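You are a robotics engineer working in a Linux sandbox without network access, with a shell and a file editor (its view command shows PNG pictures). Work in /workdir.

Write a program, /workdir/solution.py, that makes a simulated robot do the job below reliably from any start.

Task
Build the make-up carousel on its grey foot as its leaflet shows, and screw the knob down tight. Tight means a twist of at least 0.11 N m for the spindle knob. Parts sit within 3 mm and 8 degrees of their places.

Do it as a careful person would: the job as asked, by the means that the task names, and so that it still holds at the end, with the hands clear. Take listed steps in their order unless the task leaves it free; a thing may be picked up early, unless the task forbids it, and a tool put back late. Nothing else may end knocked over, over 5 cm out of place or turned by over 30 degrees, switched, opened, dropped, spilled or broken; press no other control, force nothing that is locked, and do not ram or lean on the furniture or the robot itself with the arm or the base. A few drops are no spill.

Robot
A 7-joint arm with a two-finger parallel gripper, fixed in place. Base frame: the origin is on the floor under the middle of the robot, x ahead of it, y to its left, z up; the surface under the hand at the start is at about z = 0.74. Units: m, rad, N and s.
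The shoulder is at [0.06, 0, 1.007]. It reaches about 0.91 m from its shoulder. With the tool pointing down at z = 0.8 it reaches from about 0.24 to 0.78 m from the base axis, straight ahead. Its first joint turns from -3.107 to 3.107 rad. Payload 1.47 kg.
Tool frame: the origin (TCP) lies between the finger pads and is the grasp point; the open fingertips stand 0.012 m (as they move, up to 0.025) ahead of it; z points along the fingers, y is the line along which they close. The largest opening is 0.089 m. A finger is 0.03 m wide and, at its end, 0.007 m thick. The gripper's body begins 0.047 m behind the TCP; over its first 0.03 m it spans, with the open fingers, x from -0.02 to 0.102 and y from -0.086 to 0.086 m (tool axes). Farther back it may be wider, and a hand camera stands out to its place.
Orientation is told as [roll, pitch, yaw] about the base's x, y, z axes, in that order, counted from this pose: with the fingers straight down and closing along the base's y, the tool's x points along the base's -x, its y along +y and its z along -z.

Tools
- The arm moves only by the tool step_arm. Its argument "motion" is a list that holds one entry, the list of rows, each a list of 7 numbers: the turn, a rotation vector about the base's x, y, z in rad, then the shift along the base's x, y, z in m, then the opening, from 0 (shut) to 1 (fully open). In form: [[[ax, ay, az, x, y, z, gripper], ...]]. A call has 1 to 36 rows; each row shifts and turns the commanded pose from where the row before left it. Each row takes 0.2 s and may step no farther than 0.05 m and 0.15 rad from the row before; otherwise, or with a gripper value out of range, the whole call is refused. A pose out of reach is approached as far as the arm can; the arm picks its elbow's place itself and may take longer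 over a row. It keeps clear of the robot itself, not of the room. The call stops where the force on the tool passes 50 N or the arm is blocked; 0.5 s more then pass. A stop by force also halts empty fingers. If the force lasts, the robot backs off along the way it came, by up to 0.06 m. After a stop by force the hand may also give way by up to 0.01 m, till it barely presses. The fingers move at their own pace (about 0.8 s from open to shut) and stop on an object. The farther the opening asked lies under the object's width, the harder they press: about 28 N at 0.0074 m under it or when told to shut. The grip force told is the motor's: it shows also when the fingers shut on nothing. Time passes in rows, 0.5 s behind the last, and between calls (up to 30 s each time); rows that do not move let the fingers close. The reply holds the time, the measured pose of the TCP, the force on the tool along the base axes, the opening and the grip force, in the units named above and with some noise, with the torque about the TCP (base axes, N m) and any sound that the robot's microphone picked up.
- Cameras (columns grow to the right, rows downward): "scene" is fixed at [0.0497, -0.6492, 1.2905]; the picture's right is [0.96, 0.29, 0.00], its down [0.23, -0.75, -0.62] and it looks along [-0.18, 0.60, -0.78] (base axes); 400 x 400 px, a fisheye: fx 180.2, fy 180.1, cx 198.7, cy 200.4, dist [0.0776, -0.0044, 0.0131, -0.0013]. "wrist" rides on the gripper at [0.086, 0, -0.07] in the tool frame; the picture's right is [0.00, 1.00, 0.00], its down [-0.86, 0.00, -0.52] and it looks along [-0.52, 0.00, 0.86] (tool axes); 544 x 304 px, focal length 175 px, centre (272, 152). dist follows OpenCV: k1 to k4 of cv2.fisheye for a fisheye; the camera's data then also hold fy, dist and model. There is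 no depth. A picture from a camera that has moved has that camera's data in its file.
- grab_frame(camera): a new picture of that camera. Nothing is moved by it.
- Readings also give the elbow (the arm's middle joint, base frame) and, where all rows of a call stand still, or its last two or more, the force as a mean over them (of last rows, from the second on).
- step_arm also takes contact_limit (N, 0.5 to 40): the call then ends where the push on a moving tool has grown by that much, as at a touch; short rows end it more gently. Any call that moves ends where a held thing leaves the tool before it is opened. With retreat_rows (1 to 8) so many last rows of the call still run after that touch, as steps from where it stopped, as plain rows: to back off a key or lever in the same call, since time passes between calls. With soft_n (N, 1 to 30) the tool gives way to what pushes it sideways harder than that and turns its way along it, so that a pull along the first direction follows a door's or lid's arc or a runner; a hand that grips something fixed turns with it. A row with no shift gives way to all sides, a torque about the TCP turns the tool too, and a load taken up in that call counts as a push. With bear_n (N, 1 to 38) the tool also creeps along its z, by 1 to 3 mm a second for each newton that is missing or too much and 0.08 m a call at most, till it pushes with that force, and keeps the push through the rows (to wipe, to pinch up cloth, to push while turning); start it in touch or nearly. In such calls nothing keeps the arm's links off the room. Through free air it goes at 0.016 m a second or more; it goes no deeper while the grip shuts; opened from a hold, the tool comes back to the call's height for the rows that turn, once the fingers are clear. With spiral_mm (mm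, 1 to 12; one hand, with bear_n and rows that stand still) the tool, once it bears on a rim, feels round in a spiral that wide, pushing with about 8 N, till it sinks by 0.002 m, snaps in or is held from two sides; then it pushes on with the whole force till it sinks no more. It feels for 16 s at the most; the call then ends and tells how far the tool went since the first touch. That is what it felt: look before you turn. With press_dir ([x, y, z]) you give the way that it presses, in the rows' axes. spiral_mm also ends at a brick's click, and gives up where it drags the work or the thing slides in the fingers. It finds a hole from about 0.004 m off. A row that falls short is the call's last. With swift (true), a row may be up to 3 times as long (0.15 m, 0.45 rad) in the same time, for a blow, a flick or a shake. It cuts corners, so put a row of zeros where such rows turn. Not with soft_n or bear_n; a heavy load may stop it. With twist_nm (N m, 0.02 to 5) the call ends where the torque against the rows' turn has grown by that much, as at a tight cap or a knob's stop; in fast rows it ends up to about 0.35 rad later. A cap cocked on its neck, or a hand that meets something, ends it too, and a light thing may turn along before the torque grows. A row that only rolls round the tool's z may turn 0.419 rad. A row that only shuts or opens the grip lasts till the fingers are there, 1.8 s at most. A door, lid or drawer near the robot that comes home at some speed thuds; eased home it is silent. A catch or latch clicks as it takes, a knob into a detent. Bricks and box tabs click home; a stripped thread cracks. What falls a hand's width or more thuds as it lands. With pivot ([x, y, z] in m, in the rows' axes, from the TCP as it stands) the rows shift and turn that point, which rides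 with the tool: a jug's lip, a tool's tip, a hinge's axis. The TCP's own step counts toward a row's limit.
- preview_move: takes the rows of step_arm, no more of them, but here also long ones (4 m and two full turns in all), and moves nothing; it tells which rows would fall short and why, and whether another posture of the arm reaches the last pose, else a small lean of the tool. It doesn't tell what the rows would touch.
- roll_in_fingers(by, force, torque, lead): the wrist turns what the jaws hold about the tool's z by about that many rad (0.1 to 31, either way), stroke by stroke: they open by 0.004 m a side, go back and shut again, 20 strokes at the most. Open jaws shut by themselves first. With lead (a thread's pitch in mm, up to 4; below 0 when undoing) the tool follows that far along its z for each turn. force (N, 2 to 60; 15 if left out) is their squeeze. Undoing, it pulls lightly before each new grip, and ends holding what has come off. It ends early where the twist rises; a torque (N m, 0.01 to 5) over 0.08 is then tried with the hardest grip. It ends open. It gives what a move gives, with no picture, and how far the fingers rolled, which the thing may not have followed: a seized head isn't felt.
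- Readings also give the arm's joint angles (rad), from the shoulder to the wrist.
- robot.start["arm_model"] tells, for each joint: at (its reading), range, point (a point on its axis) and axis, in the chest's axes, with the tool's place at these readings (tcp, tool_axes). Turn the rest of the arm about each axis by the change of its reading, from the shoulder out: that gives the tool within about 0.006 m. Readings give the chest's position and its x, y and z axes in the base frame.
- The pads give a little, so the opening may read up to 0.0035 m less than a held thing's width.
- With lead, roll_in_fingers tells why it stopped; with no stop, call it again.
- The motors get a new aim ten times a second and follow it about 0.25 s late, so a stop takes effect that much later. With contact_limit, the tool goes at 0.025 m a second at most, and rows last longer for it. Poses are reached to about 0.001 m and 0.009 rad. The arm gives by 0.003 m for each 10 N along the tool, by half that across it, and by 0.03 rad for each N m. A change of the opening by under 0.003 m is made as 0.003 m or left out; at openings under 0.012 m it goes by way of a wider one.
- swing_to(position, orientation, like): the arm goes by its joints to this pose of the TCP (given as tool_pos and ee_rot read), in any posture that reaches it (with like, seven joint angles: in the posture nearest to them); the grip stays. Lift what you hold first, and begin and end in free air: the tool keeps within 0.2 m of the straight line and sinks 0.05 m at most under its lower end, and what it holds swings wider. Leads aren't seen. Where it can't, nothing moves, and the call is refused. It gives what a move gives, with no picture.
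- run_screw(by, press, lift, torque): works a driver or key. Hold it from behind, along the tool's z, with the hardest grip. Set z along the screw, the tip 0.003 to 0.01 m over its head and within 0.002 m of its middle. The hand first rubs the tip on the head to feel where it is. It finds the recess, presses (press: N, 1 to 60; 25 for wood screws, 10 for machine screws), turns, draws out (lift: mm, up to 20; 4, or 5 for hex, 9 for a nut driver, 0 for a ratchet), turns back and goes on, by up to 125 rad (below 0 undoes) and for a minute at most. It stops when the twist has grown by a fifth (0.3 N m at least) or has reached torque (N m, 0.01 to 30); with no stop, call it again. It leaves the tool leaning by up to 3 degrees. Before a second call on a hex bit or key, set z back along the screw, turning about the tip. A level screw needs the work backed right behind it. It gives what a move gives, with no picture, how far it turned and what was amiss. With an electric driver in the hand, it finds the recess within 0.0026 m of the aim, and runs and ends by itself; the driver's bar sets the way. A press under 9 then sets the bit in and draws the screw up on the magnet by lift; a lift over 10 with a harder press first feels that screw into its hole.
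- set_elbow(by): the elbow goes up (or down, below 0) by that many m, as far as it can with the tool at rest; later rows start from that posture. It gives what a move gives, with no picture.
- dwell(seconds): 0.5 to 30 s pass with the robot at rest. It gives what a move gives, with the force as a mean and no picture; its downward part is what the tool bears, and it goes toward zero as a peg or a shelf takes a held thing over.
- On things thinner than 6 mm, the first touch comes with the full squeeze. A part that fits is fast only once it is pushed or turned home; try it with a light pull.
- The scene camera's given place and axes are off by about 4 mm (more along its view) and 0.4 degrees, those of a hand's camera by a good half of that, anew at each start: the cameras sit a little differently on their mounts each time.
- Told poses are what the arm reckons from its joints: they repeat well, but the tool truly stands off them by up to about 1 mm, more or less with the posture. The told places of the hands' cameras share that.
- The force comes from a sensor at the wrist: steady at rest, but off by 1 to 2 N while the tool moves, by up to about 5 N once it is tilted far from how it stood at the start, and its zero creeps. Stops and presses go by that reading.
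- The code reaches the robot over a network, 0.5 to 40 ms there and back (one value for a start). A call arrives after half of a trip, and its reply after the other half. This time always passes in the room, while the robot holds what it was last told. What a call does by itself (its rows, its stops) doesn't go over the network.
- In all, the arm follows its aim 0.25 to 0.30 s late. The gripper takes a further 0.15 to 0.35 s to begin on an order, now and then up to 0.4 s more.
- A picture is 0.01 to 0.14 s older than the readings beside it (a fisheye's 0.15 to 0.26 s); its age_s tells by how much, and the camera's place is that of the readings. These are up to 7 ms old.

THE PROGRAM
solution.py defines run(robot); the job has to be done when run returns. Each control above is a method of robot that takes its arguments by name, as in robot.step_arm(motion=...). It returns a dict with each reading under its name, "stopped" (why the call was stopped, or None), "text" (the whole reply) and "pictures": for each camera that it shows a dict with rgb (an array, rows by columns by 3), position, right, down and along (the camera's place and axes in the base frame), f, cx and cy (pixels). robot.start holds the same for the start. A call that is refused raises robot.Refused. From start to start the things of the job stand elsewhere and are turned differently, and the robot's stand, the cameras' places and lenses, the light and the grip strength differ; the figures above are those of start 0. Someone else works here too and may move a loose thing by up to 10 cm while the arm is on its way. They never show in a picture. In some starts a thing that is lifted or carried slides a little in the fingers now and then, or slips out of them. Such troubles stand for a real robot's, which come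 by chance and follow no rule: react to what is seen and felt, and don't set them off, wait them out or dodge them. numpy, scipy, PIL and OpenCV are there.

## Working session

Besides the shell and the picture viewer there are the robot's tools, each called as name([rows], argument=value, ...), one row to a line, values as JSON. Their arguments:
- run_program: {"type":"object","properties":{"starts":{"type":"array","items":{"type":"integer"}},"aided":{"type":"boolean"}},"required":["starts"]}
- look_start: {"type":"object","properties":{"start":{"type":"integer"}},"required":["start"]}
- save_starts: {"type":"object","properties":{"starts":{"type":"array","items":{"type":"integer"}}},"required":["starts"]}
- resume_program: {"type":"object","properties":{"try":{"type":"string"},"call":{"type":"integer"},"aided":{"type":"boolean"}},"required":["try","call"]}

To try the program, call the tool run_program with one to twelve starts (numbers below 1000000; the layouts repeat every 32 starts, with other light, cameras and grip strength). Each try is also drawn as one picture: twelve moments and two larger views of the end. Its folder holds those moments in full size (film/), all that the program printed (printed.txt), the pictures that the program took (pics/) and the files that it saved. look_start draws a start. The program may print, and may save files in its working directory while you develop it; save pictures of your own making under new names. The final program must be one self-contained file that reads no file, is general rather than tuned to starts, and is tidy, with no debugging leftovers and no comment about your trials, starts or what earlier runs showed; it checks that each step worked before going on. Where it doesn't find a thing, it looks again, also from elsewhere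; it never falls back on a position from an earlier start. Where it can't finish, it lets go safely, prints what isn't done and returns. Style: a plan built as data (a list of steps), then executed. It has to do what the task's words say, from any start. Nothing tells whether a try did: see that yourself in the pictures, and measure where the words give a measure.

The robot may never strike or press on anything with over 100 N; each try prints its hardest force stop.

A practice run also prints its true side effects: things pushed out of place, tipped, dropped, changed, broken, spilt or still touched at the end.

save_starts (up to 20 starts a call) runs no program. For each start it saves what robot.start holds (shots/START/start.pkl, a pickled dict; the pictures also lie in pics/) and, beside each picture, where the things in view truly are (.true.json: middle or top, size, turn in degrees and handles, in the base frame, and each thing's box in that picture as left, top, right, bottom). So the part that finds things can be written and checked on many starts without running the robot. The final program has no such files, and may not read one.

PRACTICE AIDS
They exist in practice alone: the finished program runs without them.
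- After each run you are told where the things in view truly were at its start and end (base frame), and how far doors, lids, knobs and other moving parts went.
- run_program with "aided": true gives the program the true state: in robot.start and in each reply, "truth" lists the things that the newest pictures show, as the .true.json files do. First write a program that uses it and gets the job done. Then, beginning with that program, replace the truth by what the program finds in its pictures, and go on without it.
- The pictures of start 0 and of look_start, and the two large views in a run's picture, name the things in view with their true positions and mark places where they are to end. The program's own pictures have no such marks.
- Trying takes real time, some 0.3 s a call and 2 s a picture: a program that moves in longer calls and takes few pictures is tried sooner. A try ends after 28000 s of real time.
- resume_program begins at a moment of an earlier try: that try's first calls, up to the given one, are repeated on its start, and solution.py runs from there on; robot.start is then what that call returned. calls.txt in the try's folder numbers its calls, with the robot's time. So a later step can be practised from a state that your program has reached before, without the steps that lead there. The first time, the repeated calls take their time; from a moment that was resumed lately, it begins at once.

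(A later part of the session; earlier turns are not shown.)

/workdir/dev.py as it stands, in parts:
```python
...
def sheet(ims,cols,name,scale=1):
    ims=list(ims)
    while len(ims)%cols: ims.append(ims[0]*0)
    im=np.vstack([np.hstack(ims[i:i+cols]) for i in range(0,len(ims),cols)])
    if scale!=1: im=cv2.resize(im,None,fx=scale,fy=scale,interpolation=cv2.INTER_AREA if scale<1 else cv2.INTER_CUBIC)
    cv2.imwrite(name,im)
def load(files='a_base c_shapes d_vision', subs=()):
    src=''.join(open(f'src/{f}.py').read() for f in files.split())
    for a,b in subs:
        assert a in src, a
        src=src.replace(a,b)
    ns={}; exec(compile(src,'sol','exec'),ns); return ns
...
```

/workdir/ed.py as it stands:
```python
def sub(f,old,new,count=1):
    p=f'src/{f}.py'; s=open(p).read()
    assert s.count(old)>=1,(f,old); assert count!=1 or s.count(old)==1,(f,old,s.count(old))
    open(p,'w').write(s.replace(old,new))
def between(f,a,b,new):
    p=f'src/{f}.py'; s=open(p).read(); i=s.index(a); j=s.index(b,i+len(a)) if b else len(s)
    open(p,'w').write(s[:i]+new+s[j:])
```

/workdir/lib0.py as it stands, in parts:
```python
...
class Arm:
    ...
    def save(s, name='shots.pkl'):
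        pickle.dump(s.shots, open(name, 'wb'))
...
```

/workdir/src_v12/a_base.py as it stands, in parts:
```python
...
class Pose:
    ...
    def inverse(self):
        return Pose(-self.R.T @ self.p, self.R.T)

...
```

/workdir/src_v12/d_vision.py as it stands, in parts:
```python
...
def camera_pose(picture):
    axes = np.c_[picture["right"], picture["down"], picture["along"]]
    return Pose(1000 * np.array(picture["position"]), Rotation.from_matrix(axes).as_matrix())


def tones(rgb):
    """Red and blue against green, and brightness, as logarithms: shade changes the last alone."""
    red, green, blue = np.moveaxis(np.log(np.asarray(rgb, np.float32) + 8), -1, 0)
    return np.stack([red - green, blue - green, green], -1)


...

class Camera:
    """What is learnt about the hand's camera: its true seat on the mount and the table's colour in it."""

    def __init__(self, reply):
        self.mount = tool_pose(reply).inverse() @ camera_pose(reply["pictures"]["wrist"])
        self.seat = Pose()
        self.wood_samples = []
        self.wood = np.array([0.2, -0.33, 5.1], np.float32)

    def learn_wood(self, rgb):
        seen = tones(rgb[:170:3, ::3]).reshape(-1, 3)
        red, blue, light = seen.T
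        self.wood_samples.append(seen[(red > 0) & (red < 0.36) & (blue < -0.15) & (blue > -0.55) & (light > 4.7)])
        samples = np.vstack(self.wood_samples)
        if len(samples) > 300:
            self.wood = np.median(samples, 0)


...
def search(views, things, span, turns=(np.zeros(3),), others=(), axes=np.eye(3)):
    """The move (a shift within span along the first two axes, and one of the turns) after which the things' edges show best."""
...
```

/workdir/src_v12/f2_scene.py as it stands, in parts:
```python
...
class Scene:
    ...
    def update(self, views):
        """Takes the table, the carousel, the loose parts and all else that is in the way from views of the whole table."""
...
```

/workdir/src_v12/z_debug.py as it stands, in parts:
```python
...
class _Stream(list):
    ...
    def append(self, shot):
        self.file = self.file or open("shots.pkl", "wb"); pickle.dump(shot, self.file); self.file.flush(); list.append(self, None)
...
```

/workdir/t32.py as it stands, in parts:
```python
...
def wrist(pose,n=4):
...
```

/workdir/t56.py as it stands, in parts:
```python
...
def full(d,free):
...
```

run_program(starts=[404,405,406,407,408,409,410,411,412,413,414,415])

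```text
start 404: the program ran to its end; ended at 1256 s after 660 calls; force stops 0; side effects: none; picture: runs/060_start404/film.png
truly, at the start (base frame, m): carousel foot middle [0.358, 0.458, 0.812], turned -45.0 degrees; turntable dish middle [0.143, 0.523, 0.752], turned 43.0 degrees; grooved column middle [0.447, 0.383, 0.785], turned -29.0 degrees; dish divider middle [0.528, 0.361, 0.775], turned -133.0 degrees; dish divider middle [0.557, 0.334, 0.775], turned -133.0 degrees; dish divider middle [0.586, 0.307, 0.775], turned -133.0 degrees; dish divider middle [0.615, 0.279, 0.775], turned -133.0 degrees; cup deck middle [0.252, 0.683, 0.748], turned -45.0 degrees; brush cup middle [0.324, 0.592, 0.762], turned -114.0 degrees; brush cup middle [0.434, 0.23, 0.762], turned 8.0 degrees; brush cup middle [0.489, 0.161, 0.762], turned -45.0 degrees; brush cup middle [0.629, 0.155, 0.762], turned -116.0 degrees; bearing ball middle [0.566, 0.059, 0.748], turned 66.0 degrees; bearing ball middle [0.336, 0.326, 0.748], turned 40.0 degrees; bearing ball middle [0.54, 0.085, 0.748], turned 174.0 degrees; bearing ball middle [0.468, 0.064, 0.748], turned -32.0 degrees
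truly, at the end (base frame, m): turntable dish middle [0.359, 0.459, 0.78], turned 15.0 degrees; dish divider middle [0.351, 0.504, 0.802], turned 99.0 degrees; dish divider middle [0.403, 0.466, 0.802], turned 9.0 degrees; cup deck middle [0.359, 0.459, 0.865], turned -81.0 degrees; brush cup middle [0.385, 0.494, 0.864], turned -125.0 degrees; brush cup middle [0.323, 0.485, 0.864], turned 124.0 degrees; brush cup middle [0.333, 0.423, 0.864], turned -6.0 degrees; brush cup middle [0.395, 0.433, 0.864], turned 178.0 degrees; spindle collar middle [0.358, 0.458, 0.868], turned 168.0 degrees; spindle knob middle [0.359, 0.458, 0.888], turned -68.0 degrees; carousel leaflet middle [0.603, 0.659, 0.873], turned -54.0 degrees; divider block middle [0.572, 0.32, 0.748], turned -43.0 degrees; ball block middle [0.375, 0.205, 0.746], turned -45.0 degrees
the knob is tight at 0.20 N m

start 405: the program ran to its end; ended at 1399 s after 735 calls; force stops 0; side effects: none; picture: runs/060_start405/film.png
truly, at the start (base frame, m): carousel foot middle [0.39, -0.131, 0.812], turned -89.0 degrees; turntable dish middle [0.321, 0.084, 0.752], turned -87.0 degrees; grooved column middle [0.259, -0.089, 0.785], turned 70.0 degrees; dish divider middle [0.523, -0.259, 0.775], turned -176.0 degrees; dish divider middle [0.527, -0.299, 0.775], turned -176.0 degrees; dish divider middle [0.53, -0.339, 0.775], turned -176.0 degrees; dish divider middle [0.533, -0.379, 0.775], turned -176.0 degrees; cup deck middle [0.521, 0.068, 0.748], turned -30.0 degrees; brush cup middle [0.266, -0.534, 0.762], turned -130.0 degrees; brush cup middle [0.328, -0.407, 0.762], turned -48.0 degrees; brush cup middle [0.559, -0.502, 0.762], turned -33.0 degrees; brush cup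 middle [0.427, -0.469, 0.762], turned 93.0 degrees; bearing ball middle [0.342, -0.32, 0.748], turned 12.0 degrees; bearing ball middle [0.426, -0.38, 0.748], turned -150.0 degrees; bearing ball middle [0.327, -0.25, 0.748], turned -10.0 degrees; bearing ball middle [0.383, -0.4, 0.748], turned 21.0 degrees
truly, at the end (base frame, m): turntable dish middle [0.391, -0.131, 0.78], turned -114.0 degrees; dish divider middle [0.431, -0.108, 0.802], turned 30.0 degrees; dish divider middle [0.413, -0.171, 0.802], turned -60.0 degrees; dish divider middle [0.368, -0.091, 0.802], turned 119.0 degrees; cup deck middle [0.39, -0.131, 0.865], turned -60.0 degrees; brush cup middle [0.348, -0.119, 0.864], turned -63.0 degrees; brush cup middle [0.402, -0.088, 0.864], turned 89.0 degrees; brush cup middle [0.433, -0.143, 0.864], turned 0.0 degrees; brush cup middle [0.379, -0.173, 0.864], turned 49.0 degrees; spindle collar middle [0.39, -0.131, 0.868], turned -68.0 degrees; spindle knob middle [0.39, -0.131, 0.888], turned 50.0 degrees; divider block middle [0.528, -0.318, 0.748], turned -85.0 degrees; ball block middle [0.26, -0.32, 0.746], turned -90.0 degrees; carousel leaflet middle [0.709, -0.275, 0.873], turned -93.0 degrees
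truly, parts that move: light switch rocker turns from -7 (shut) to 7 (open) degrees: 7 at the start, 7 to 7 on the way, 7 at the end
the knob is tight at 0.19 N m

start 406: the program ran to its end; ended at 1571 s after 855 calls; force stops 0; side effects: none; picture: runs/060_start406/film.png
truly, at the start (base frame, m): carousel foot middle [0.219, 0.489, 0.812], turned -1.0 degrees; turntable dish middle [0.018, 0.377, 0.752], turned -86.0 degrees; grooved column middle [0.286, 0.621, 0.785], turned 11.0 degrees; dish divider middle [0.381, 0.569, 0.775], turned -90.0 degrees; dish divider middle [0.421, 0.569, 0.775], turned -90.0 degrees; dish divider middle [0.461, 0.569, 0.775], turned -90.0 degrees; dish divider middle [0.501, 0.569, 0.775], turned -90.0 degrees; cup deck middle [0.042, 0.576, 0.748], turned -2.0 degrees; brush cup middle [0.576, 0.433, 0.762], turned 143.0 degrees; brush cup middle [0.625, 0.539, 0.762], turned 102.0 degrees; brush cup middle [0.421, 0.467, 0.762], turned 91.0 degrees; brush cup middle [0.492, 0.472, 0.762], turned -152.0 degrees; bearing ball middle [0.22, 0.365, 0.748], turned -66.0 degrees; bearing ball middle [0.275, 0.283, 0.748], turned 26.0 degrees; bearing ball middle [0.343, 0.475, 0.748], turned 62.0 degrees; spindle collar middle [0.21, 0.608, 0.745], turned 124.0 degrees
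truly, at the end (base frame, m): turntable dish middle [0.219, 0.49, 0.78], turned 171.0 degrees; dish divider middle [0.246, 0.453, 0.802], turned -54.0 degrees; cup deck middle [0.219, 0.49, 0.865], turned -53.0 degrees; brush cup middle [0.213, 0.446, 0.864], turned -179.0 degrees; brush cup middle [0.226, 0.534, 0.864], turned -177.0 degrees; brush cup middle [0.263, 0.484, 0.864], turned 51.0 degrees; brush cup middle [0.176, 0.496, 0.864], turned 157.0 degrees; spindle collar middle [0.219, 0.49, 0.868], turned 40.0 degrees; spindle knob middle [0.219, 0.49, 0.888], turned 67.0 degrees; carousel leaflet middle [0.193, 0.793, 0.873], turned -9.0 degrees; divider block middle [0.441, 0.569, 0.748], turned 0.0 degrees; ball block middle [0.436, 0.359, 0.746], turned 3.0 degrees
the knob is tight at 0.19 N m

start 407: the program ran to its end; ended at 1553 s after 837 calls; force stops 0; side effects: none; picture: runs/060_start407/film.png
truly, at the start (base frame, m): carousel foot middle [0.415, 0.465, 0.812], turned 88.0 degrees; turntable dish middle [0.388, 0.67, 0.752], turned -3.0 degrees; grooved column middle [0.388, 0.081, 0.785], turned 114.0 degrees; dish divider middle [0.56, 0.319, 0.775], turned -175.0 degrees; dish divider middle [0.563, 0.279, 0.775], turned -175.0 degrees; dish divider middle [0.567, 0.239, 0.775], turned -175.0 degrees; dish divider middle [0.57, 0.199, 0.775], turned -175.0 degrees; cup deck middle [0.572, 0.638, 0.748], turned -94.0 degrees; brush cup middle [0.395, 0.329, 0.762], turned -88.0 degrees; brush cup middle [0.471, 0.233, 0.762], turned -21.0 degrees; brush cup middle [0.363, 0.163, 0.762], turned -3.0 degrees; brush cup middle [0.525, 0.129, 0.762], turned 34.0 degrees; bearing ball middle [0.476, 0.363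, 0.748], turned 145.0 degrees; bearing ball middle [0.465, 0.317, 0.748], turned -167.0 degrees; bearing ball middle [0.409, 0.229, 0.748], turned -18.0 degrees; bearing ball middle [0.54, 0.418, 0.748], turned 157.0 degrees
truly, at the end (base frame, m): turntable dish middle [0.415, 0.466, 0.78], turned 41.0 degrees; dish divider middle [0.411, 0.512, 0.802], turned 96.0 degrees; dish divider middle [0.461, 0.469, 0.802], turned 6.0 degrees; dish divider middle [0.37, 0.461, 0.802], turned -175.0 degrees; cup deck middle [0.415, 0.465, 0.865], turned 5.0 degrees; brush cup middle [0.444, 0.499, 0.864], turned 13.0 degrees; brush cup middle [0.382, 0.494, 0.864], turned 89.0 degrees; brush cup middle [0.449, 0.437, 0.864], turned -59.0 degrees; brush cup middle [0.387, 0.432, 0.864], turned 70.0 degrees; spindle collar middle [0.415, 0.465, 0.868], turned -65.0 degrees; spindle knob middle [0.415, 0.465, 0.888], turned 88.0 degrees; ball block middle [0.31, 0.28, 0.746], turned -90.0 degrees; divider block middle [0.565, 0.259, 0.748], turned -85.0 degrees; carousel leaflet middle [0.786, 0.469, 0.873], turned -85.0 degrees
the knob is tight at 0.20 N m

start 408: the program ran to its end; ended at 792 s after 601 calls; force stops 0; side effects: none; picture: runs/060_start408/film.png
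truly, at the start (base frame, m): carousel foot middle [0.452, -0.182, 0.812], turned 91.0 degrees; turntable dish middle [0.321, 0.027, 0.752], turned -87.0 degrees; grooved column middle [0.26, -0.549, 0.785], turned 6.0 degrees; dish divider middle [0.548, -0.329, 0.775], turned 171.0 degrees; dish divider middle [0.542, -0.368, 0.775], turned 171.0 degrees; dish divider middle [0.536, -0.408, 0.775], turned 171.0 degrees; dish divider middle [0.53, -0.447, 0.775], turned 171.0 degrees; cup deck middle [0.522, 0.054, 0.748], turned -83.0 degrees; brush cup middle [0.33, -0.177, 0.762], turned -56.0 degrees; brush cup middle [0.339, -0.109, 0.762], turned -113.0 degrees; brush cup middle [0.638, -0.46, 0.762], turned -78.0 degrees; brush cup middle [0.416, -0.5, 0.762], turned 177.0 degrees; bearing ball middle [0.331, -0.374, 0.748], turned 87.0 degrees; bearing ball middle [0.316, -0.424, 0.748], turned -41.0 degrees; bearing ball middle [0.336, -0.46, 0.748], turned 26.0 degrees; bearing ball middle [0.214, -0.448, 0.748], turned 142.0 degrees
truly, at the end (base frame, m): carousel foot middle [0.452, -0.182, 0.812], turned 91.0 degrees; turntable dish middle [0.321, 0.027, 0.752], turned -87.0 degrees; grooved column middle [0.26, -0.549, 0.785], turned 6.0 degrees; dish divider middle [0.548, -0.329, 0.775], turned 171.0 degrees; dish divider middle [0.542, -0.368, 0.775], turned 171.0 degrees; dish divider middle [0.536, -0.408, 0.775], turned 171.0 degrees; dish divider middle [0.53, -0.447, 0.775], turned 171.0 degrees; cup deck middle [0.522, 0.054, 0.748], turned -83.0 degrees; brush cup middle [0.33, -0.177, 0.762], turned -56.0 degrees; brush cup middle [0.339, -0.109, 0.762], turned -113.0 degrees; brush cup middle [0.638, -0.46, 0.762], turned -78.0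 degrees; brush cup middle [0.416, -0.5, 0.762], turned 177.0 degrees; spindle knob middle [0.242, -0.173, 0.753], turned -60.0 degrees
gave up, as the foot is not to be seen
not done: find the foot
not done: find the parts
not done: make room round the foot
not done: ball 1 into its seat
not done: ball 2 into its seat
not done: ball 3 into its seat
not done: ball 4 into its seat
not done: ball 5 into its seat
not done: ball 6 into its seat
not done: dish over the spindle
not done: column over the spindle
not done: divider 1 into its groove
not done: divider 2 into its groove
not done: divider 3 into its groove
not done: divider 4 into its groove
not done: deck onto the column
not done: collar over the spindle
not done: knob onto the spindle
not done: screw the knob down tight
not done: cup 1 into its hole
not done: cup 2 into its hole
not done: cup 3 into its hole
not done: cup 4 into its hole

start 409: the program ran to its end; ended at 1469 s after 768 calls; force stops 0; side effects: none; picture: runs/060_start409/film.png
truly, at the start (base frame, m): carousel foot middle [0.172, 0.458, 0.812], turned 2.0 degrees; turntable dish middle [-0.03, 0.371, 0.752], turned 9.0 degrees; grooved column middle [0.172, 0.581, 0.785], turned -111.0 degrees; dish divider middle [0.33, 0.557, 0.775], turned -88.0 degrees; dish divider middle [0.37, 0.559, 0.775], turned -88.0 degrees; dish divider middle [0.41, 0.56, 0.775], turned -88.0 degrees; dish divider middle [0.45, 0.561, 0.775], turned -88.0 degrees; cup deck middle [-0.02, 0.564, 0.748], turned 0.0 degrees; brush cup middle [0.186, 0.307, 0.762], turned -68.0 degrees; brush cup middle [0.544, 0.511, 0.762], turned -32.0 degrees; brush cup middle [0.355, 0.455, 0.762], turned -58.0 degrees; brush cup middle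 [0.513, 0.693, 0.762], turned 69.0 degrees; spindle collar middle [0.421, 0.434, 0.745], turned 173.0 degrees; spindle knob middle [0.364, 0.393, 0.753], turned 83.0 degrees; carousel leaflet middle [0.222, 0.748, 0.873], turned 1.0 degrees; divider block middle [0.39, 0.559, 0.748], turned 2.0 degrees
truly, at the end (base frame, m): turntable dish middle [0.132, 0.42, 0.78], turned 29.0 degrees; dish divider middle [0.101, 0.454, 0.802], turned 131.0 degrees; dish divider middle [0.165, 0.451, 0.802], turned 43.0 degrees; dish divider middle [0.163, 0.387, 0.802], turned -47.0 degrees; cup deck middle [0.132, 0.42, 0.865], turned 42.0 degrees; brush cup middle [0.176, 0.417, 0.864], turned -5.0 degrees; brush cup middle [0.129, 0.376, 0.864], turned -6.0 degrees; brush cup middle [0.088, 0.423, 0.864], turned 65.0 degrees; brush cup middle [0.135, 0.464, 0.864], turned 93.0 degrees; spindle collar middle [0.132, 0.42, 0.868], turned -102.0 degrees; spindle knob middle [0.132, 0.42, 0.888], turned 106.0 degrees; carousel leaflet middle [0.222, 0.748, 0.873], turned 1.0 degrees; ball block middle [0.37, 0.31, 0.746], turned 0.0 degrees; divider block middle [0.389, 0.559, 0.748], turned 2.0 degrees
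the knob is tight at 0.20 N m

start 410: the program ran to its end; ended at 1314 s after 695 calls; force stops 0; side effects: none; picture: runs/060_start410/film.png
truly, at the start (base frame, m): carousel foot middle [0.42, -0.18, 0.812], turned -90.0 degrees; turntable dish middle [0.331, 0.036, 0.752], turned -90.0 degrees; grooved column middle [0.556, -0.541, 0.785], turned 83.0 degrees; dish divider middle [0.548, -0.334, 0.775], turned 170.0 degrees; dish divider middle [0.542, -0.374, 0.775], turned 170.0 degrees; dish divider middle [0.535, -0.413, 0.775], turned 170.0 degrees; dish divider middle [0.528, -0.453, 0.775], turned 170.0 degrees; cup deck middle [0.531, 0.038, 0.748], turned -86.0 degrees; brush cup middle [0.436, -0.288, 0.762], turned -81.0 degrees; brush cup middle [0.312, -0.1, 0.762], turned -88.0 degrees; brush cup middle [0.33, -0.571, 0.762], turned -127.0 degrees; brush cup middle [0.379, -0.413, 0.762], turned 178.0 degrees; bearing ball middle [0.323, -0.285, 0.748], turned -173.0 degrees; bearing ball middle [0.315, -0.238, 0.748], turned -61.0 degrees; bearing ball middle [0.44, -0.607, 0.748], turned -178.0 degrees; bearing ball middle [0.476, -0.546, 0.748], turned 36.0 degrees
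truly, at the end (base frame, m): carousel foot middle [0.42, -0.179, 0.812], turned -90.0 degrees; turntable dish middle [0.42, -0.179, 0.78], turned -136.0 degrees; grooved column middle [0.42, -0.179, 0.817], turned 115.0 degrees; dish divider middle [0.462, -0.16, 0.802], turned 25.0 degrees; dish divider middle [0.439, -0.221, 0.802], turned -66.0 degrees; dish divider middle [0.401, -0.138, 0.802], turned 114.0 degrees; dish divider middle [0.379, -0.198, 0.802], turned -155.0 degrees; cup deck middle [0.42, -0.179, 0.865], turned -155.0 degrees; brush cup middle [0.378, -0.164, 0.864], turned -42.0 degrees; brush cup middle [0.461, -0.194, 0.864], turned 129.0 degrees; brush cup middle [0.435, -0.138, 0.864], turned 0.0 degrees; brush cup middle [0.405, -0.22, 0.864], turned 125.0 degrees; spindle collar middle [0.42, -0.179, 0.868], turned -95.0 degrees; spindle knob middle [0.42, -0.179, 0.888], turned 79.0 degrees; carousel leaflet middle [0.725, -0.232, 0.873], turned -90.0 degrees; divider block middle [0.538, -0.394, 0.748], turned -99.0 degrees
the knob is tight at 0.19 N m

start 411: the program ran to its end; ended at 1334 s after 711 calls; force stops 0; side effects: none; picture: runs/060_start411/film.png
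truly, at the start (base frame, m): carousel foot middle [0.22, 0.562, 0.812], turned -94.0 degrees; turntable dish middle [0.011, 0.414, 0.752], turned -2.0 degrees; grooved column middle [0.546, 0.73, 0.785], turned 42.0 degrees; dish divider middle [0.381, 0.618, 0.775], turned -89.0 degrees; dish divider middle [0.421, 0.618, 0.775], turned -89.0 degrees; dish divider middle [0.461, 0.619, 0.775], turned -89.0 degrees; dish divider middle [0.501, 0.62, 0.775], turned -89.0 degrees; cup deck middle [0.035, 0.607, 0.748], turned -98.0 degrees; brush cup middle [0.417, 0.418, 0.762], turned 42.0 degrees; brush cup middle [0.501, 0.429, 0.762], turned -69.0 degrees; brush cup middle [0.297, 0.677, 0.762], turned -178.0 degrees; brush cup middle [0.562, 0.507, 0.762], turned 149.0 degrees; bearing ball middle [0.585, 0.36, 0.748], turned 139.0 degrees; bearing ball middle [0.45, 0.484, 0.748], turned 142.0 degrees; bearing ball middle [0.372, 0.513, 0.748], turned 29.0 degrees; spindle collar middle [0.585, 0.636, 0.745], turned -175.0 degrees
truly, at the end (base frame, m): turntable dish middle [0.22, 0.563, 0.78], turned -6.0 degrees; dish divider middle [0.194, 0.6, 0.802], turned 125.0 degrees; dish divider middle [0.258, 0.59, 0.802], turned 35.0 degrees; dish divider middle [0.183, 0.536, 0.802], turned -146.0 degrees; cup deck middle [0.22, 0.563, 0.865], turned -144.0 degrees; brush cup middle [0.264, 0.556, 0.864], turned -11.0 degrees; brush cup middle [0.177, 0.57, 0.864], turned -122.0 degrees; brush cup middle [0.213, 0.519, 0.864], turned -102.0 degrees; brush cup middle [0.228, 0.607, 0.864], turned -175.0 degrees; spindle collar middle [0.22, 0.563, 0.868], turned -109.0 degrees; spindle knob middle [0.22, 0.563, 0.888], turned -142.0 degrees; carousel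 leaflet middle [0.265, 0.84, 0.873], turned -8.0 degrees; divider block middle [0.44, 0.619, 0.748], turned 1.0 degrees; ball block middle [0.42, 0.36, 0.746], turned 0.0 degrees
the knob is tight at 0.19 N m

start 412: the program ran to its end; ended at 1333 s after 748 calls; force stops 0; side effects: none; picture: runs/060_start412/film.png
truly, at the start (base frame, m): carousel foot middle [0.168, 0.519, 0.812], turned -94.0 degrees; turntable dish middle [-0.031, 0.436, 0.752], turned 2.0 degrees; grooved column middle [0.334, 0.506, 0.785], turned -35.0 degrees; dish divider middle [0.336, 0.616, 0.775], turned -92.0 degrees; dish divider middle [0.376, 0.614, 0.775], turned -92.0 degrees; dish divider middle [0.416, 0.613, 0.775], turned -92.0 degrees; dish divider middle [0.456, 0.612, 0.775], turned -92.0 degrees; cup deck middle [-0.038, 0.63, 0.748], turned -179.0 degrees; brush cup middle [0.333, 0.42, 0.762], turned 64.0 degrees; brush cup middle [0.417, 0.439, 0.762], turned -131.0 degrees; brush cup middle [0.253, 0.643, 0.762], turned -70.0 degrees; brush cup middle [0.514, 0.516, 0.762], turned 122.0 degrees; bearing ball middle [0.163, 0.398, 0.748], turned -49.0 degrees; bearing ball middle [0.271, 0.572, 0.748], turned 139.0 degrees; bearing ball middle [0.21, 0.365, 0.748], turned 165.0 degrees; spindle collar middle [0.525, 0.449, 0.745], turned -7.0 degrees
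truly, at the end (base frame, m): turntable dish middle [0.168, 0.52, 0.78], turned -14.0 degrees; dish divider middle [0.145, 0.56, 0.802], turned 118.0 degrees; dish divider middle [0.207, 0.543, 0.802], turned 31.0 degrees; dish divider middle [0.19, 0.48, 0.802], turned -61.0 degrees; cup deck middle [0.168, 0.52, 0.865], turned 119.0 degrees; brush cup middle [0.125, 0.532, 0.864], turned 165.0 degrees; brush cup middle [0.155, 0.477, 0.864], turned -105.0 degrees; brush cup middle [0.21, 0.508, 0.864], turned -103.0 degrees; brush cup middle [0.18, 0.562, 0.864], turned 147.0 degrees; spindle collar middle [0.168, 0.52, 0.868], turned -3.0 degrees; spindle knob middle [0.168, 0.519, 0.888], turned 53.0 degrees; divider block middle [0.396, 0.614, 0.748], turned -2.0 degrees; carousel leaflet middle [0.249, 0.847, 0.873], turned -6.0 degrees; ball block middle [0.37, 0.36, 0.746], turned 0.0 degrees
the knob is tight at 0.20 N m

start 413: the program ran to its end; ended at 1325 s after 711 calls; force stops 0; side effects: none; picture: runs/060_start413/film.png
truly, at the start (base frame, m): carousel foot middle [0.535, 0.162, 0.812], turned -50.0 degrees; turntable dish middle [0.326, 0.25, 0.752], turned 157.0 degrees; grooved column middle [0.682, -0.054, 0.785], turned 141.0 degrees; dish divider middle [0.701, 0.121, 0.775], turned -134.0 degrees; dish divider middle [0.73, 0.094, 0.775], turned -134.0 degrees; dish divider middle [0.759, 0.066, 0.775], turned -134.0 degrees; dish divider middle [0.788, 0.039, 0.775], turned -134.0 degrees; cup deck middle [0.475, 0.382, 0.748], turned -47.0 degrees; brush cup middle [0.892, -0.017, 0.762], turned -127.0 degrees; brush cup middle [0.694, -0.221, 0.762], turned -104.0 degrees; brush cup middle [0.822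, -0.14, 0.762], turned 174.0 degrees; brush cup middle [0.738, 0.205, 0.762], turned -39.0 degrees; bearing ball middle [0.45, 0.078, 0.748], turned -161.0 degrees; bearing ball middle [0.613, -0.009, 0.748], turned 145.0 degrees; bearing ball middle [0.657, 0.041, 0.748], turned -20.0 degrees; bearing ball middle [0.452, 0.017, 0.748], turned 180.0 degrees
truly, at the end (base frame, m): turntable dish middle [0.535, 0.162, 0.78], turned 141.0 degrees; dish divider middle [0.553, 0.205, 0.802], turned 67.0 degrees; dish divider middle [0.577, 0.144, 0.802], turned -23.0 degrees; dish divider middle [0.493, 0.18, 0.802], turned 157.0 degrees; cup deck middle [0.535, 0.163, 0.865], turned -113.0 degrees; brush cup middle [0.576, 0.179, 0.864], turned -89.0 degrees; brush cup middle [0.494, 0.146, 0.864], turned -68.0 degrees; brush cup middle [0.552, 0.122, 0.864], turned 120.0 degrees; brush cup middle [0.519, 0.204, 0.864], turned 180.0 degrees; spindle collar middle [0.535, 0.162, 0.868], turned -128.0 degrees; spindle knob middle [0.535, 0.162, 0.888], turned 23.0 degrees; divider block middle [0.745, 0.08, 0.748], turned -44.0 degrees; ball block middle [0.587, -0.078, 0.746], turned -45.0 degrees; carousel leaflet middle [0.808, 0.351, 0.873], turned -40.0 degrees
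the knob is tight at 0.16 N m

start 414: the program ran to its end; ended at 1407 s after 748 calls; force stops 0; side effects: none; picture: runs/060_start414/film.png
truly, at the start (base frame, m): carousel foot middle [0.213, 0.453, 0.812], turned -1.0 degrees; turntable dish middle [-0.022, 0.385, 0.752], turned 5.0 degrees; grooved column middle [0.344, 0.441, 0.785], turned -2.0 degrees; dish divider middle [0.344, 0.56, 0.775], turned -90.0 degrees; dish divider middle [0.384, 0.56, 0.775], turned -90.0 degrees; dish divider middle [0.424, 0.56, 0.775], turned -90.0 degrees; dish divider middle [0.464, 0.56, 0.775], turned -90.0 degrees; cup deck middle [0.024, 0.571, 0.748], turned 5.0 degrees; brush cup middle [0.14, 0.619, 0.762], turned -104.0 degrees; brush cup middle [0.127, 0.326, 0.762], turned -103.0 degrees; brush cup middle [0.551, 0.415, 0.762], turned -86.0 degrees; brush cup middle [0.452, 0.686, 0.762], turned -170.0 degrees; spindle knob middle [0.203, 0.275, 0.753], turned 68.0 degrees; carousel leaflet middle [0.156, 0.773, 0.873], turned -1.0 degrees
truly, at the end (base frame, m): carousel foot middle [0.214, 0.453, 0.812], turned -1.0 degrees; turntable dish middle [0.213, 0.453, 0.78], turned -22.0 degrees; grooved column middle [0.214, 0.453, 0.817], turned 35.0 degrees; dish divider middle [0.187, 0.491, 0.802], turned 125.0 degrees; dish divider middle [0.251, 0.479, 0.802], turned 35.0 degrees; dish divider middle [0.175, 0.427, 0.802], turned -146.0 degrees; dish divider middle [0.239, 0.416, 0.802], turned -55.0 degrees; cup deck middle [0.214, 0.453, 0.865], turned -55.0 degrees; brush cup middle [0.258, 0.445, 0.864], turned 22.0 degrees; brush cup middle [0.206, 0.41, 0.864], turned -130.0 degrees; brush cup middle [0.171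, 0.461, 0.864], turned -141.0 degrees; brush cup middle [0.221, 0.496, 0.864], turned -149.0 degrees; spindle collar middle [0.213, 0.453, 0.868], turned 6.0 degrees; spindle knob middle [0.214, 0.453, 0.888], turned 94.0 degrees; ball block middle [0.37, 0.31, 0.746], turned 0.0 degrees; divider block middle [0.403, 0.56, 0.748], turned 0.0 degrees
the knob is tight at 0.20 N m

start 415: the program ran to its end; ended at 1334 s after 717 calls; force stops 0; side effects: none; picture: runs/060_start415/film.png
truly, at the start (base frame, m): carousel foot middle [0.28, 0.47, 0.812], turned 0.0 degrees; turntable dish middle [0.077, 0.344, 0.752], turned -95.0 degrees; grooved column middle [0.717, 0.477, 0.785], turned 169.0 degrees; dish divider middle [0.442, 0.567, 0.775], turned -91.0 degrees; dish divider middle [0.482, 0.566, 0.775], turned -91.0 degrees; dish divider middle [0.522, 0.565, 0.775], turned -91.0 degrees; dish divider middle [0.562, 0.564, 0.775], turned -91.0 degrees; cup deck middle [0.109, 0.554, 0.748], turned 4.0 degrees; brush cup middle [0.53, 0.468, 0.762], turned -29.0 degrees; brush cup middle [0.287, 0.293, 0.762], turned 79.0 degrees; brush cup middle [0.608, 0.663, 0.762], turned 178.0 degrees; brush cup middle [0.648, 0.541, 0.762], turned 2.0 degrees; bearing ball middle [0.301, 0.342, 0.748], turned -3.0 degrees; bearing ball middle [0.329, 0.574, 0.748], turned -134.0 degrees; bearing ball middle [0.381, 0.545, 0.748], turned 89.0 degrees; bearing ball middle [0.418, 0.373, 0.748], turned 114.0 degrees
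truly, at the end (base frame, m): turntable dish middle [0.28, 0.47, 0.78], turned -111.0 degrees; dish divider middle [0.267, 0.515, 0.802], turned 107.0 degrees; dish divider middle [0.324, 0.484, 0.802], turned 17.0 degrees; cup deck middle [0.281, 0.47, 0.865], turned 16.0 degrees; brush cup middle [0.242, 0.491, 0.864], turned 81.0 degrees; brush cup middle [0.259, 0.432, 0.864], turned 97.0 degrees; brush cup middle [0.302, 0.509, 0.864], turned -92.0 degrees; brush cup middle [0.319, 0.448, 0.864], turned -78.0 degrees; spindle collar middle [0.28, 0.47, 0.868], turned -167.0 degrees; spindle knob middle [0.28, 0.47, 0.888], turned -108.0 degrees; divider block middle [0.502, 0.565, 0.748], turned -1.0 degrees; ball block middle [0.47, 0.31, 0.746], turned 0.0 degrees; carousel leaflet middle [0.198, 0.792, 0.873], turned -15.0 degrees
the knob is tight at 0.19 N m
```

```bash
cd /workdir && ls runs/060_start408 runs/060_start408/pics | head -30; ls runs/060_start408/pics | wc -l; head -12 runs/060_start408/calls.txt | cut -c1-200; python - <<'E'
import glob,cv2,dev
F=sorted(glob.glob('runs/060_start408/pics/*wrist.png'))
print(len(F),F[:3])
dev.sheet([cv2.imread(f) for f in F[:6]],2,'v/a.png')
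E
```

```text
runs/060_start408:
calls.txt
film
film.png
pics
printed.txt
solution.py

runs/060_start408/pics:
000_scene.json
000_scene.png
000_wrist.json
000_wrist.png
001_wrist.json
001_wrist.png
006_wrist.json
006_wrist.png
009_wrist.json
009_wrist.png
013_wrist.json
013_wrist.png
017_wrist.json
017_wrist.png
020_wrist.json
020_wrist.png
024_wrist.json
024_wrist.png
028_wrist.json
028_wrist.png
032_wrist.json
390
1 0.0 s grab_frame
2 1.0 s step_arm
3 4.2 s swing_to
4 5.4 s step_arm
5 5.4 s grab_frame
6 7.7 s swing_to
7 9.7 s step_arm
8 9.7 s grab_frame
9 11.3 s swing_to
10 12.5 s step_arm
11 12.5 s grab_frame
12 15.4 s swing_to
194 ['runs/060_start408/pics/000_wrist.png', 'runs/060_start408/pics/001_wrist.png', 'runs/060_start408/pics/006_wrist.png']
```

View /workdir/v/a.png

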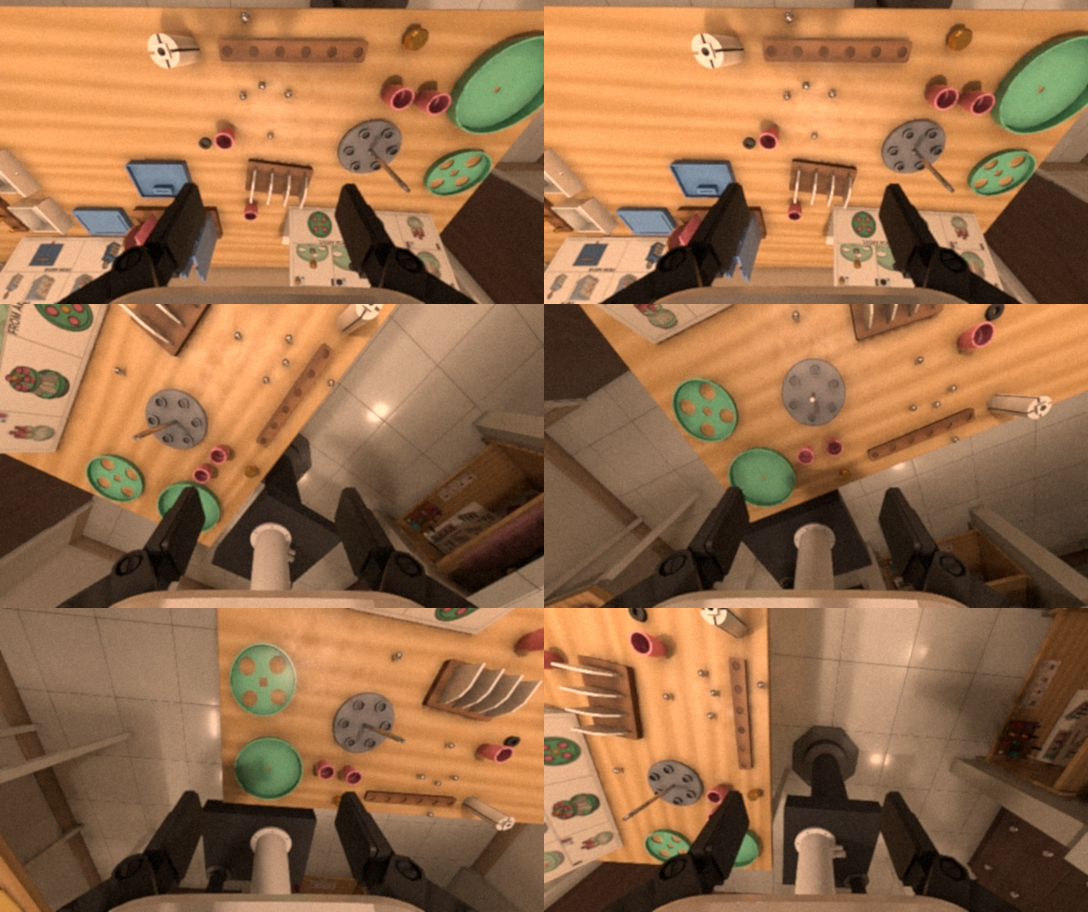

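```bash
cd /workdir && cat > t83.py <<'E'
import dev,glob,json,cv2,numpy as np
ns=dev.load(dev.ALL); globals().update({k:v for k,v in ns.items() if not k.startswith('__')})
np.set_printoptions(suppress=True,precision=2,linewidth=200)
F=sorted(glob.glob('runs/060_start408/pics/*wrist.png'))
im=cv2.imread(F[0])[...,::-1]
for n,(x,y) in dict(wood=(80,100),wood2=(300,130),foot=(362,152),dish=(510,80),col=(160,60),cup=(392,105),rack=(240,42)).items():
    print(n,im[y-2:y+3,x-2:x+3].reshape(-1,3).mean(0),tones(im[y-2:y+3,x-2:x+3].reshape(-1,3).mean(0)))
class C: wood_samples=[]; wood=np.array([0.2,-0.33,5.1])
c=C()
for f in F[2:18]:
    Camera.learn_wood(c,cv2.imread(f)[...,::-1]); print(c.wood,len(c.wood_samples[-1]),end=' | ')
E
python t83.py; ls shots | wc -l; ls shots | tr '\n' ' '; cat runs/060_start408/pics/006_wrist.json | head -c 900
```

```text
wood [245.64 162.72  95.76] [ 0.4  -0.5   5.14]
wood2 [253.64 175.4  112.12] [ 0.36 -0.42  5.21]
foot [142.84 116.28  99.04] [ 0.19 -0.15  4.82]
dish [128.48 170.32 114.28] [-0.27 -0.38  5.18]
col [252.76 224.24 180.28] [ 0.12 -0.21  5.45]
cup [191.6   98.24  85.76] [ 0.63 -0.12  4.67]
rack [147.96  92.04  56.52] [ 0.44 -0.44  4.61]
[ 0.23 -0.24  5.08] 4583 | [ 0.23 -0.24  4.98] 2659 | [ 0.23 -0.24  4.92] 4021 | [ 0.23 -0.24  4.94] 3917 | [ 0.23 -0.24  4.93] 3065 | [ 0.23 -0.24  4.94] 4714 | [ 0.23 -0.24  4.93] 4429 | [ 0.23 -0.24  4.93] 6734 | [ 0.23 -0.24  4.94] 4312 | [ 0.23 -0.24  4.96] 3835 | [ 0.23 -0.24  4.96] 5868 | [ 0.23 -0.24  4.96] 2506 | [ 0.23 -0.24  4.96] 2973 | [ 0.23 -0.24  4.96] 4108 | [ 0.23 -0.24  4.95] 4602 | [ 0.23 -0.24  4.95] 7236 | 52
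0 1 10 100 101 102 103 104 105 106 107 108 109 11 110 111 112 113 114 115 116 117 118 119 12 13 14 15 16 17 18 19 2 20 21 22 23 24 25 26 27 28 29 3 30 31 4 5 6 7 8 9 {"position": [0.317, -0.3748, 1.1523], "right": [-0.8248, -0.5654, -0.0022], "down": [-0.5226, 0.7609, 0.3848], "along": [-0.2158, 0.3185, -0.923], "f": 174.6, "cx": 272.0, "cy": 152.0, "age_s": 0.022}
```

save_starts(starts=[1000,1001,1002,1003,1004,1005,1006,1007,1008,1009,1010,1011,1012,1013,1014,1015,1016,1017,1018,1019])

```text
shots/1000: start.pkl, pics/000_scene.true.json, pics/000_wrist.true.json
shots/1001: start.pkl, pics/000_scene.true.json, pics/000_wrist.true.json
shots/1002: start.pkl, pics/000_scene.true.json, pics/000_wrist.true.json
shots/1003: start.pkl, pics/000_scene.true.json, pics/000_wrist.true.json
shots/1004: start.pkl, pics/000_scene.true.json, pics/000_wrist.true.json
shots/1005: start.pkl, pics/000_scene.true.json, pics/000_wrist.true.json
shots/1006: start.pkl, pics/000_scene.true.json, pics/000_wrist.true.json
shots/1007: start.pkl, pics/000_scene.true.json, pics/000_wrist.true.json
shots/1008: start.pkl, pics/000_scene.true.json, pics/000_wrist.true.json
shots/1009: start.pkl, pics/000_scene.true.json, pics/000_wrist.true.json
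shots/1010: start.pkl, pics/000_scene.true.json, pics/000_wrist.true.json
shots/1011: start.pkl, pics/000_scene.true.json, pics/000_wrist.true.json
shots/1012: start.pkl, pics/000_scene.true.json, pics/000_wrist.true.json
shots/1013: start.pkl, pics/000_scene.true.json, pics/000_wrist.true.json
shots/1014: start.pkl, pics/000_scene.true.json, pics/000_wrist.true.json
shots/1015: start.pkl, pics/000_scene.true.json, pics/000_wrist.true.json
shots/1016: start.pkl, pics/000_scene.true.json, pics/000_wrist.true.json
shots/1017: start.pkl, pics/000_scene.true.json, pics/000_wrist.true.json
shots/1018: start.pkl, pics/000_scene.true.json, pics/000_wrist.true.json
shots/1019: start.pkl, pics/000_scene.true.json, pics/000_wrist.true.json
```

```bash
cd /workdir && cat > t84.py <<'E'
import dev,glob,json,cv2,re,numpy as np,pickle
ns=dev.load(dev.ALL); globals().update({k:v for k,v in ns.items() if not k.startswith('__')})
np.set_printoptions(suppress=True,precision=2,linewidth=200)
def starts():
    D={}
    for f in sorted(glob.glob('runs/*_start*/pics/000_wrist.png'))+sorted(glob.glob('shots/*/pics/000_wrist.png')):
        s=int(re.search(r'(?:start|shots/)(\d+)',f).group(1)); J=json.load(open(f[:-3]+'json'))
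        if J['position'][2]>1.05 and (s not in D or 'shots' in f): D[s]=(f,J)
    return D
def below(f,J,r=130):
    im=cv2.imread(f)[...,::-1]; P=camera_pose(J); tcp=P.p
    g=np.array([(x,y) for x in np.arange(-r,r,4) for y in np.arange(-r,r,4) if np.hypot(x,y)<r])
    mid=P.p+P.R[:,2]*[1,1,0]/np.hypot(*P.R[:2,2])*86
    L=P.inverse()(np.c_[g+mid[:2],np.full(len(g),740)]); u=np.round(L[:,:2]/L[:,2:]*J['f']+[J['cx'],J['cy']]).astype(int)
    return im,u
if __name__=='__main__':
    D=starts(); R=[]
    for s,(f,J) in sorted(D.items()):
        im,u=below(f,J); t=tones(im[u[:,1],u[:,0]]); m=np.median(t,0)
        R.append([s,*m,(np.abs(t-m)<[.07,.1,.3]).all(1).mean(),(im[u[:,1],u[:,0],0]>250).mean()])
    R=np.array(R); print(len(R)); print(np.percentile(R[:,1:],[0,1,5,50,95,99,100],axis=0))
    for c in (1,2,3,4,5):
        o=np.argsort(R[:,c]); print(c,[(int(R[k,0]),round(R[k,c],2)) for k in [*o[:4],*o[-5:]]])
    np.save('data/woods.npy',R)
E
python t84.py
```

```text
165
[[-0.07 -0.44  4.49  0.01  0.  ]
 [-0.04 -0.38  4.56  0.01  0.  ]
 [ 0.   -0.32  4.68  0.03  0.  ]
 [ 0.14 -0.24  5.03  0.59  0.  ]
 [ 0.21 -0.08  5.23  0.86  0.02]
 [ 0.22 -0.03  5.31  0.95  0.23]
 [ 0.38 -0.03  5.33  1.    0.44]]
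1 [(12, np.float64(-0.07)), (347, np.float64(-0.05)), (370, np.float64(-0.03)), (412, np.float64(-0.03)), (17, np.float64(0.22)), (373, np.float64(0.22)), (14, np.float64(0.22)), (1006, np.float64(0.22)), (408, np.float64(0.38))]
2 [(408, np.float64(-0.44)), (345, np.float64(-0.4)), (337, np.float64(-0.37)), (1006, np.float64(-0.36)), (1010, np.float64(-0.05)), (106, np.float64(-0.05)), (233, np.float64(-0.04)), (1014, np.float64(-0.03)), (362, np.float64(-0.03))]
3 [(327, np.float64(4.49)), (231, np.float64(4.54)), (353, np.float64(4.56)), (226, np.float64(4.56)), (1, np.float64(5.27)), (19, np.float64(5.27)), (410, np.float64(5.3)), (228, np.float64(5.32)), (343, np.float64(5.33))]
4 [(347, np.float64(0.01)), (370, np.float64(0.01)), (332, np.float64(0.01)), (1004, np.float64(0.02)), (407, np.float64(0.88)), (119, np.float64(0.9)), (22, np.float64(0.94)), (1010, np.float64(0.97)), (354, np.float64(1.0))]
5 [(4, np.float64(0.0)), (13, np.float64(0.0)), (9, np.float64(0.0)), (15, np.float64(0.0)), (228, np.float64(0.15)), (2, np.float64(0.16)), (408, np.float64(0.22)), (19, np.float64(0.25)), (343, np.float64(0.44))]
```

```bash
cd /workdir && cat > t85.py <<'E'
from t84 import *
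D=starts(); ims=[]
for s in [12,347,370,332,1004,1010,354,327,231,345,343,408]:
    f,J=D[s]; im,u=below(f,J); im=im[...,::-1].copy()
    cv2.polylines(im,[cv2.convexHull(u.astype(np.int32))],True,(255,0,0),1); cv2.putText(im,str(s),(5,20),0,.7,(0,0,255),2); ims.append(im)
dev.sheet(ims,3,'v/a.png',0.8)
E
python t85.py
```

```text
(no output)
```

View /workdir/v/a.png

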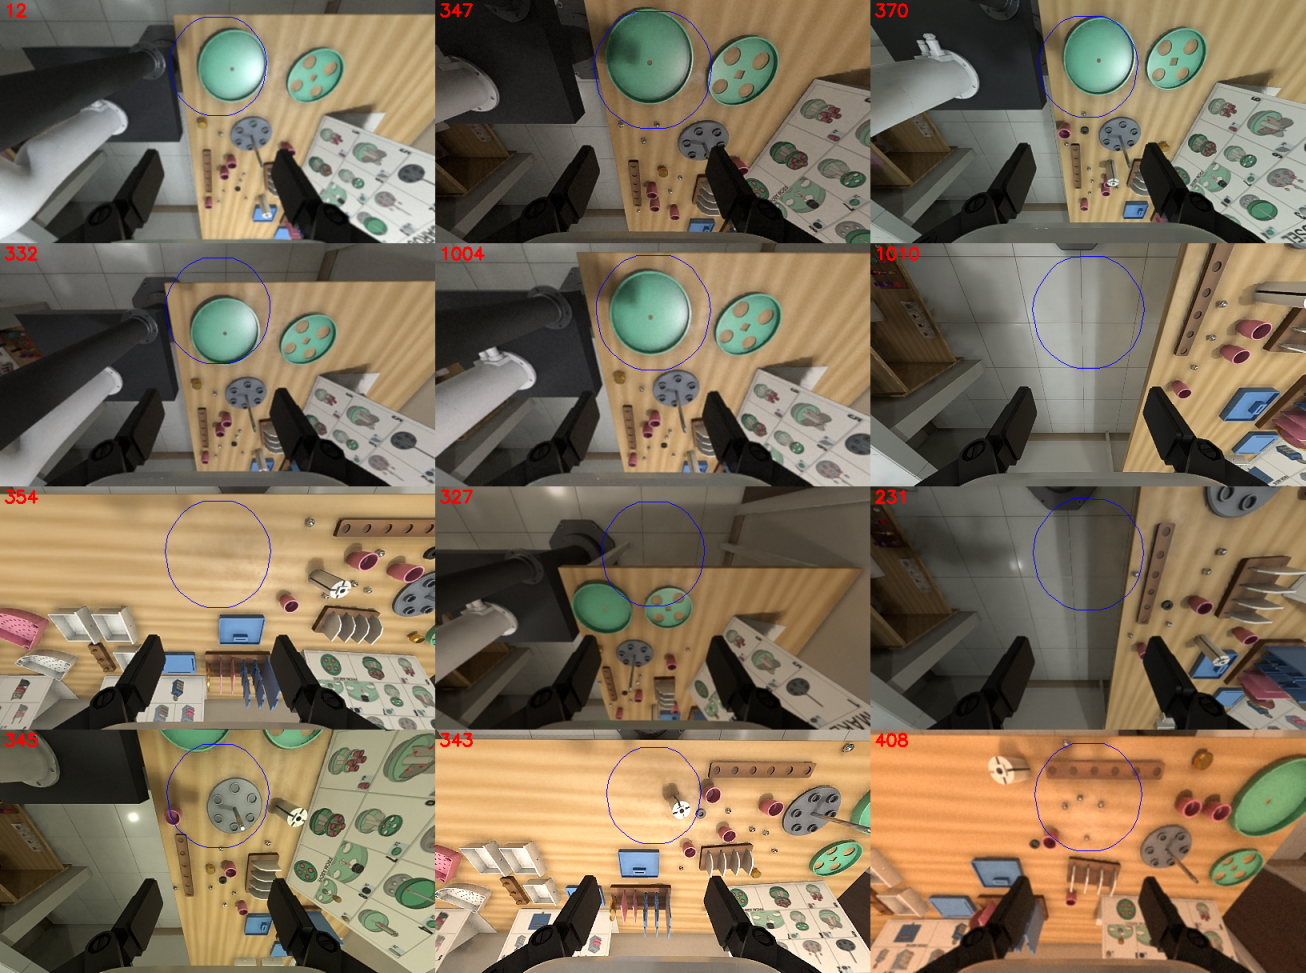

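```bash
cd /workdir && python - <<'E'
from ed import *
sub('d_vision','''        self.wood_samples = []
        self.wood = np.array([0.2, -0.33, 5.1], np.float32)

    def learn_wood(self, rgb):
        seen = tones(rgb[:170:3, ::3]).reshape(-1, 3)
        red, blue, light = seen.T
        self.wood_samples.append(seen[(red > 0) & (red < 0.36) & (blue < -0.15) & (blue > -0.55) & (light > 4.7)])
        samples = np.vstack(self.wood_samples)
        if len(samples) > 300:
            self.wood = np.median(samples, 0)
''','''        self.samples, self.wood = np.zeros((0, 3), np.float32), None

    def learn_wood(self, rgb):
        """Whatever the cast of the light, the table is the widest stretch of a bright and warm colour."""
        self.samples = np.vstack([self.samples, tones(cv2.blur(rgb, (3, 3))[:170:3, ::3]).reshape(-1, 3)])
        cells, counts = np.unique(np.round(self.samples / TONE_CELL), axis=0, return_counts=True)
        commonest = TONE_CELL * cells[(np.log(counts) * (counts > counts.max() / 100) + TONE_CELL * cells @ WOODY).argmax()]
        self.wood = np.median(self.samples[(np.abs(self.samples - commonest) < (0.15, 0.17, 0.45)).all(1)], 0)
''')
sub('d_vision','''

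class Camera:''','''
TONE_CELL, WOODY = np.array([0.05, 0.05, 0.2]), (4, -4, 2)


class Camera:''')
E
cat > t86.py <<'E'
import dev,glob,json,cv2,re,numpy as np,sys
from multiprocessing import Pool
ns=dev.load(dev.ALL); globals().update({k:v for k,v in ns.items() if not k.startswith('__')})
np.set_printoptions(suppress=True,precision=2,linewidth=200)
def old(ims):
    s=np.vstack([tones(i[:170:3,::3]).reshape(-1,3) for i in ims]); r,b,l=s.T
    return np.median(s[(r>0)&(r<.36)&(b<-.15)&(b>-.55)&(l>4.7)],0)
def one(d):
    F=sorted(glob.glob(d+'/pics/*wrist.png'),key=lambda f:int(f.split('/')[-1].split('_')[0]))[2:14]
    ims=[np.ascontiguousarray(cv2.imread(f)[...,::-1]) for f in F]
    c=Camera.__new__(Camera); c.samples=np.zeros((0,3),np.float32); W=[]
    for i in ims: c.learn_wood(i); W.append(c.wood)
    S=[]
    for i in ims:
        c=Camera.__new__(Camera); c.samples=np.zeros((0,3),np.float32); c.learn_wood(i); S.append(c.wood)
    return d,old(ims),np.array(W),np.array(S)
if __name__=='__main__':
    D={}
    for d in sorted(glob.glob('runs/0[3-6]*_start*')):
        if len(glob.glob(d+'/pics/*wrist.png'))>100: D[d.split('start')[1]]=d
    R=Pool(4).map(one,list(D.values())); print(len(R))
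    E=np.array([W[-1]-o for d,o,W,S in R]); print(np.percentile(E,[0,5,50,95,100],axis=0))
    print(np.percentile([W[-1] for d,o,W,S in R],[0,5,50,95,100],axis=0))
    for d,o,W,S in R:
        if (np.abs(W[-1]-o)>[.02,.02,.05]).any(): print('diff',d,o,W[-1])
        if (np.abs(W-W[-1])>[.04,.06,.2]).any(): print('seq',d,W[0],W[1],W[-1])
    print('single bad',sum((np.abs(S-W[-1])>[.06,.1,.3]).any(1).sum() for d,o,W,S in R),'of',sum(len(S) for *_,S in R))
E
nproc; time python t86.py
```

```text
2
109
[[-0.   -0.24 -0.01]
 [-0.   -0.01 -0.01]
 [ 0.    0.    0.  ]
 [ 0.    0.    0.02]
 [ 0.16  0.    0.08]]
[[ 0.08 -0.48  4.89]
 [ 0.12 -0.38  4.98]
 [ 0.17 -0.31  5.13]
 [ 0.23 -0.25  5.28]
 [ 0.39 -0.22  5.37]]
diff runs/048_start345 [ 0.16 -0.42  5.04] [ 0.17 -0.44  5.03]
diff runs/060_start408 [ 0.23 -0.24  4.96] [ 0.39 -0.48  5.04]
single bad 38 of 1308
real	0m42.215s
user	1m22.941s
sys	0m0.282s
```

```bash
cd /workdir && python - <<'E'
from ed import *
sub('d_vision','''        self.samples, self.wood = np.zeros((0, 3), np.float32), None
''','''        self.samples, self.wood = [], None
''')
sub('d_vision','''        self.samples = np.vstack([self.samples, tones(cv2.blur(rgb, (3, 3))[:170:3, ::3]).reshape(-1, 3)])
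        cells, counts = np.unique(np.round(self.samples / TONE_CELL), axis=0, return_counts=True)
''','''        self.samples.append(tones(cv2.blur(np.float32(rgb), (3, 3))[:170:3, ::3]).reshape(-1, 3))
        seen = np.vstack(self.samples[-22:])
        cells, counts = np.unique(np.round(seen / TONE_CELL), axis=0, return_counts=True)
''')
sub('d_vision','''np.median(self.samples[(np.abs(self.samples - commonest) < (0.15, 0.17, 0.45)).all(1)], 0)''','''np.median(seen[(np.abs(seen - commonest) < (0.15, 0.17, 0.45)).all(1)], 0)''')
E
grep -n "wood_samples" src/*.py dev.py; df -h . | tail -1
```

```text
/dev/vda        252G   24G   58G  30% /
```

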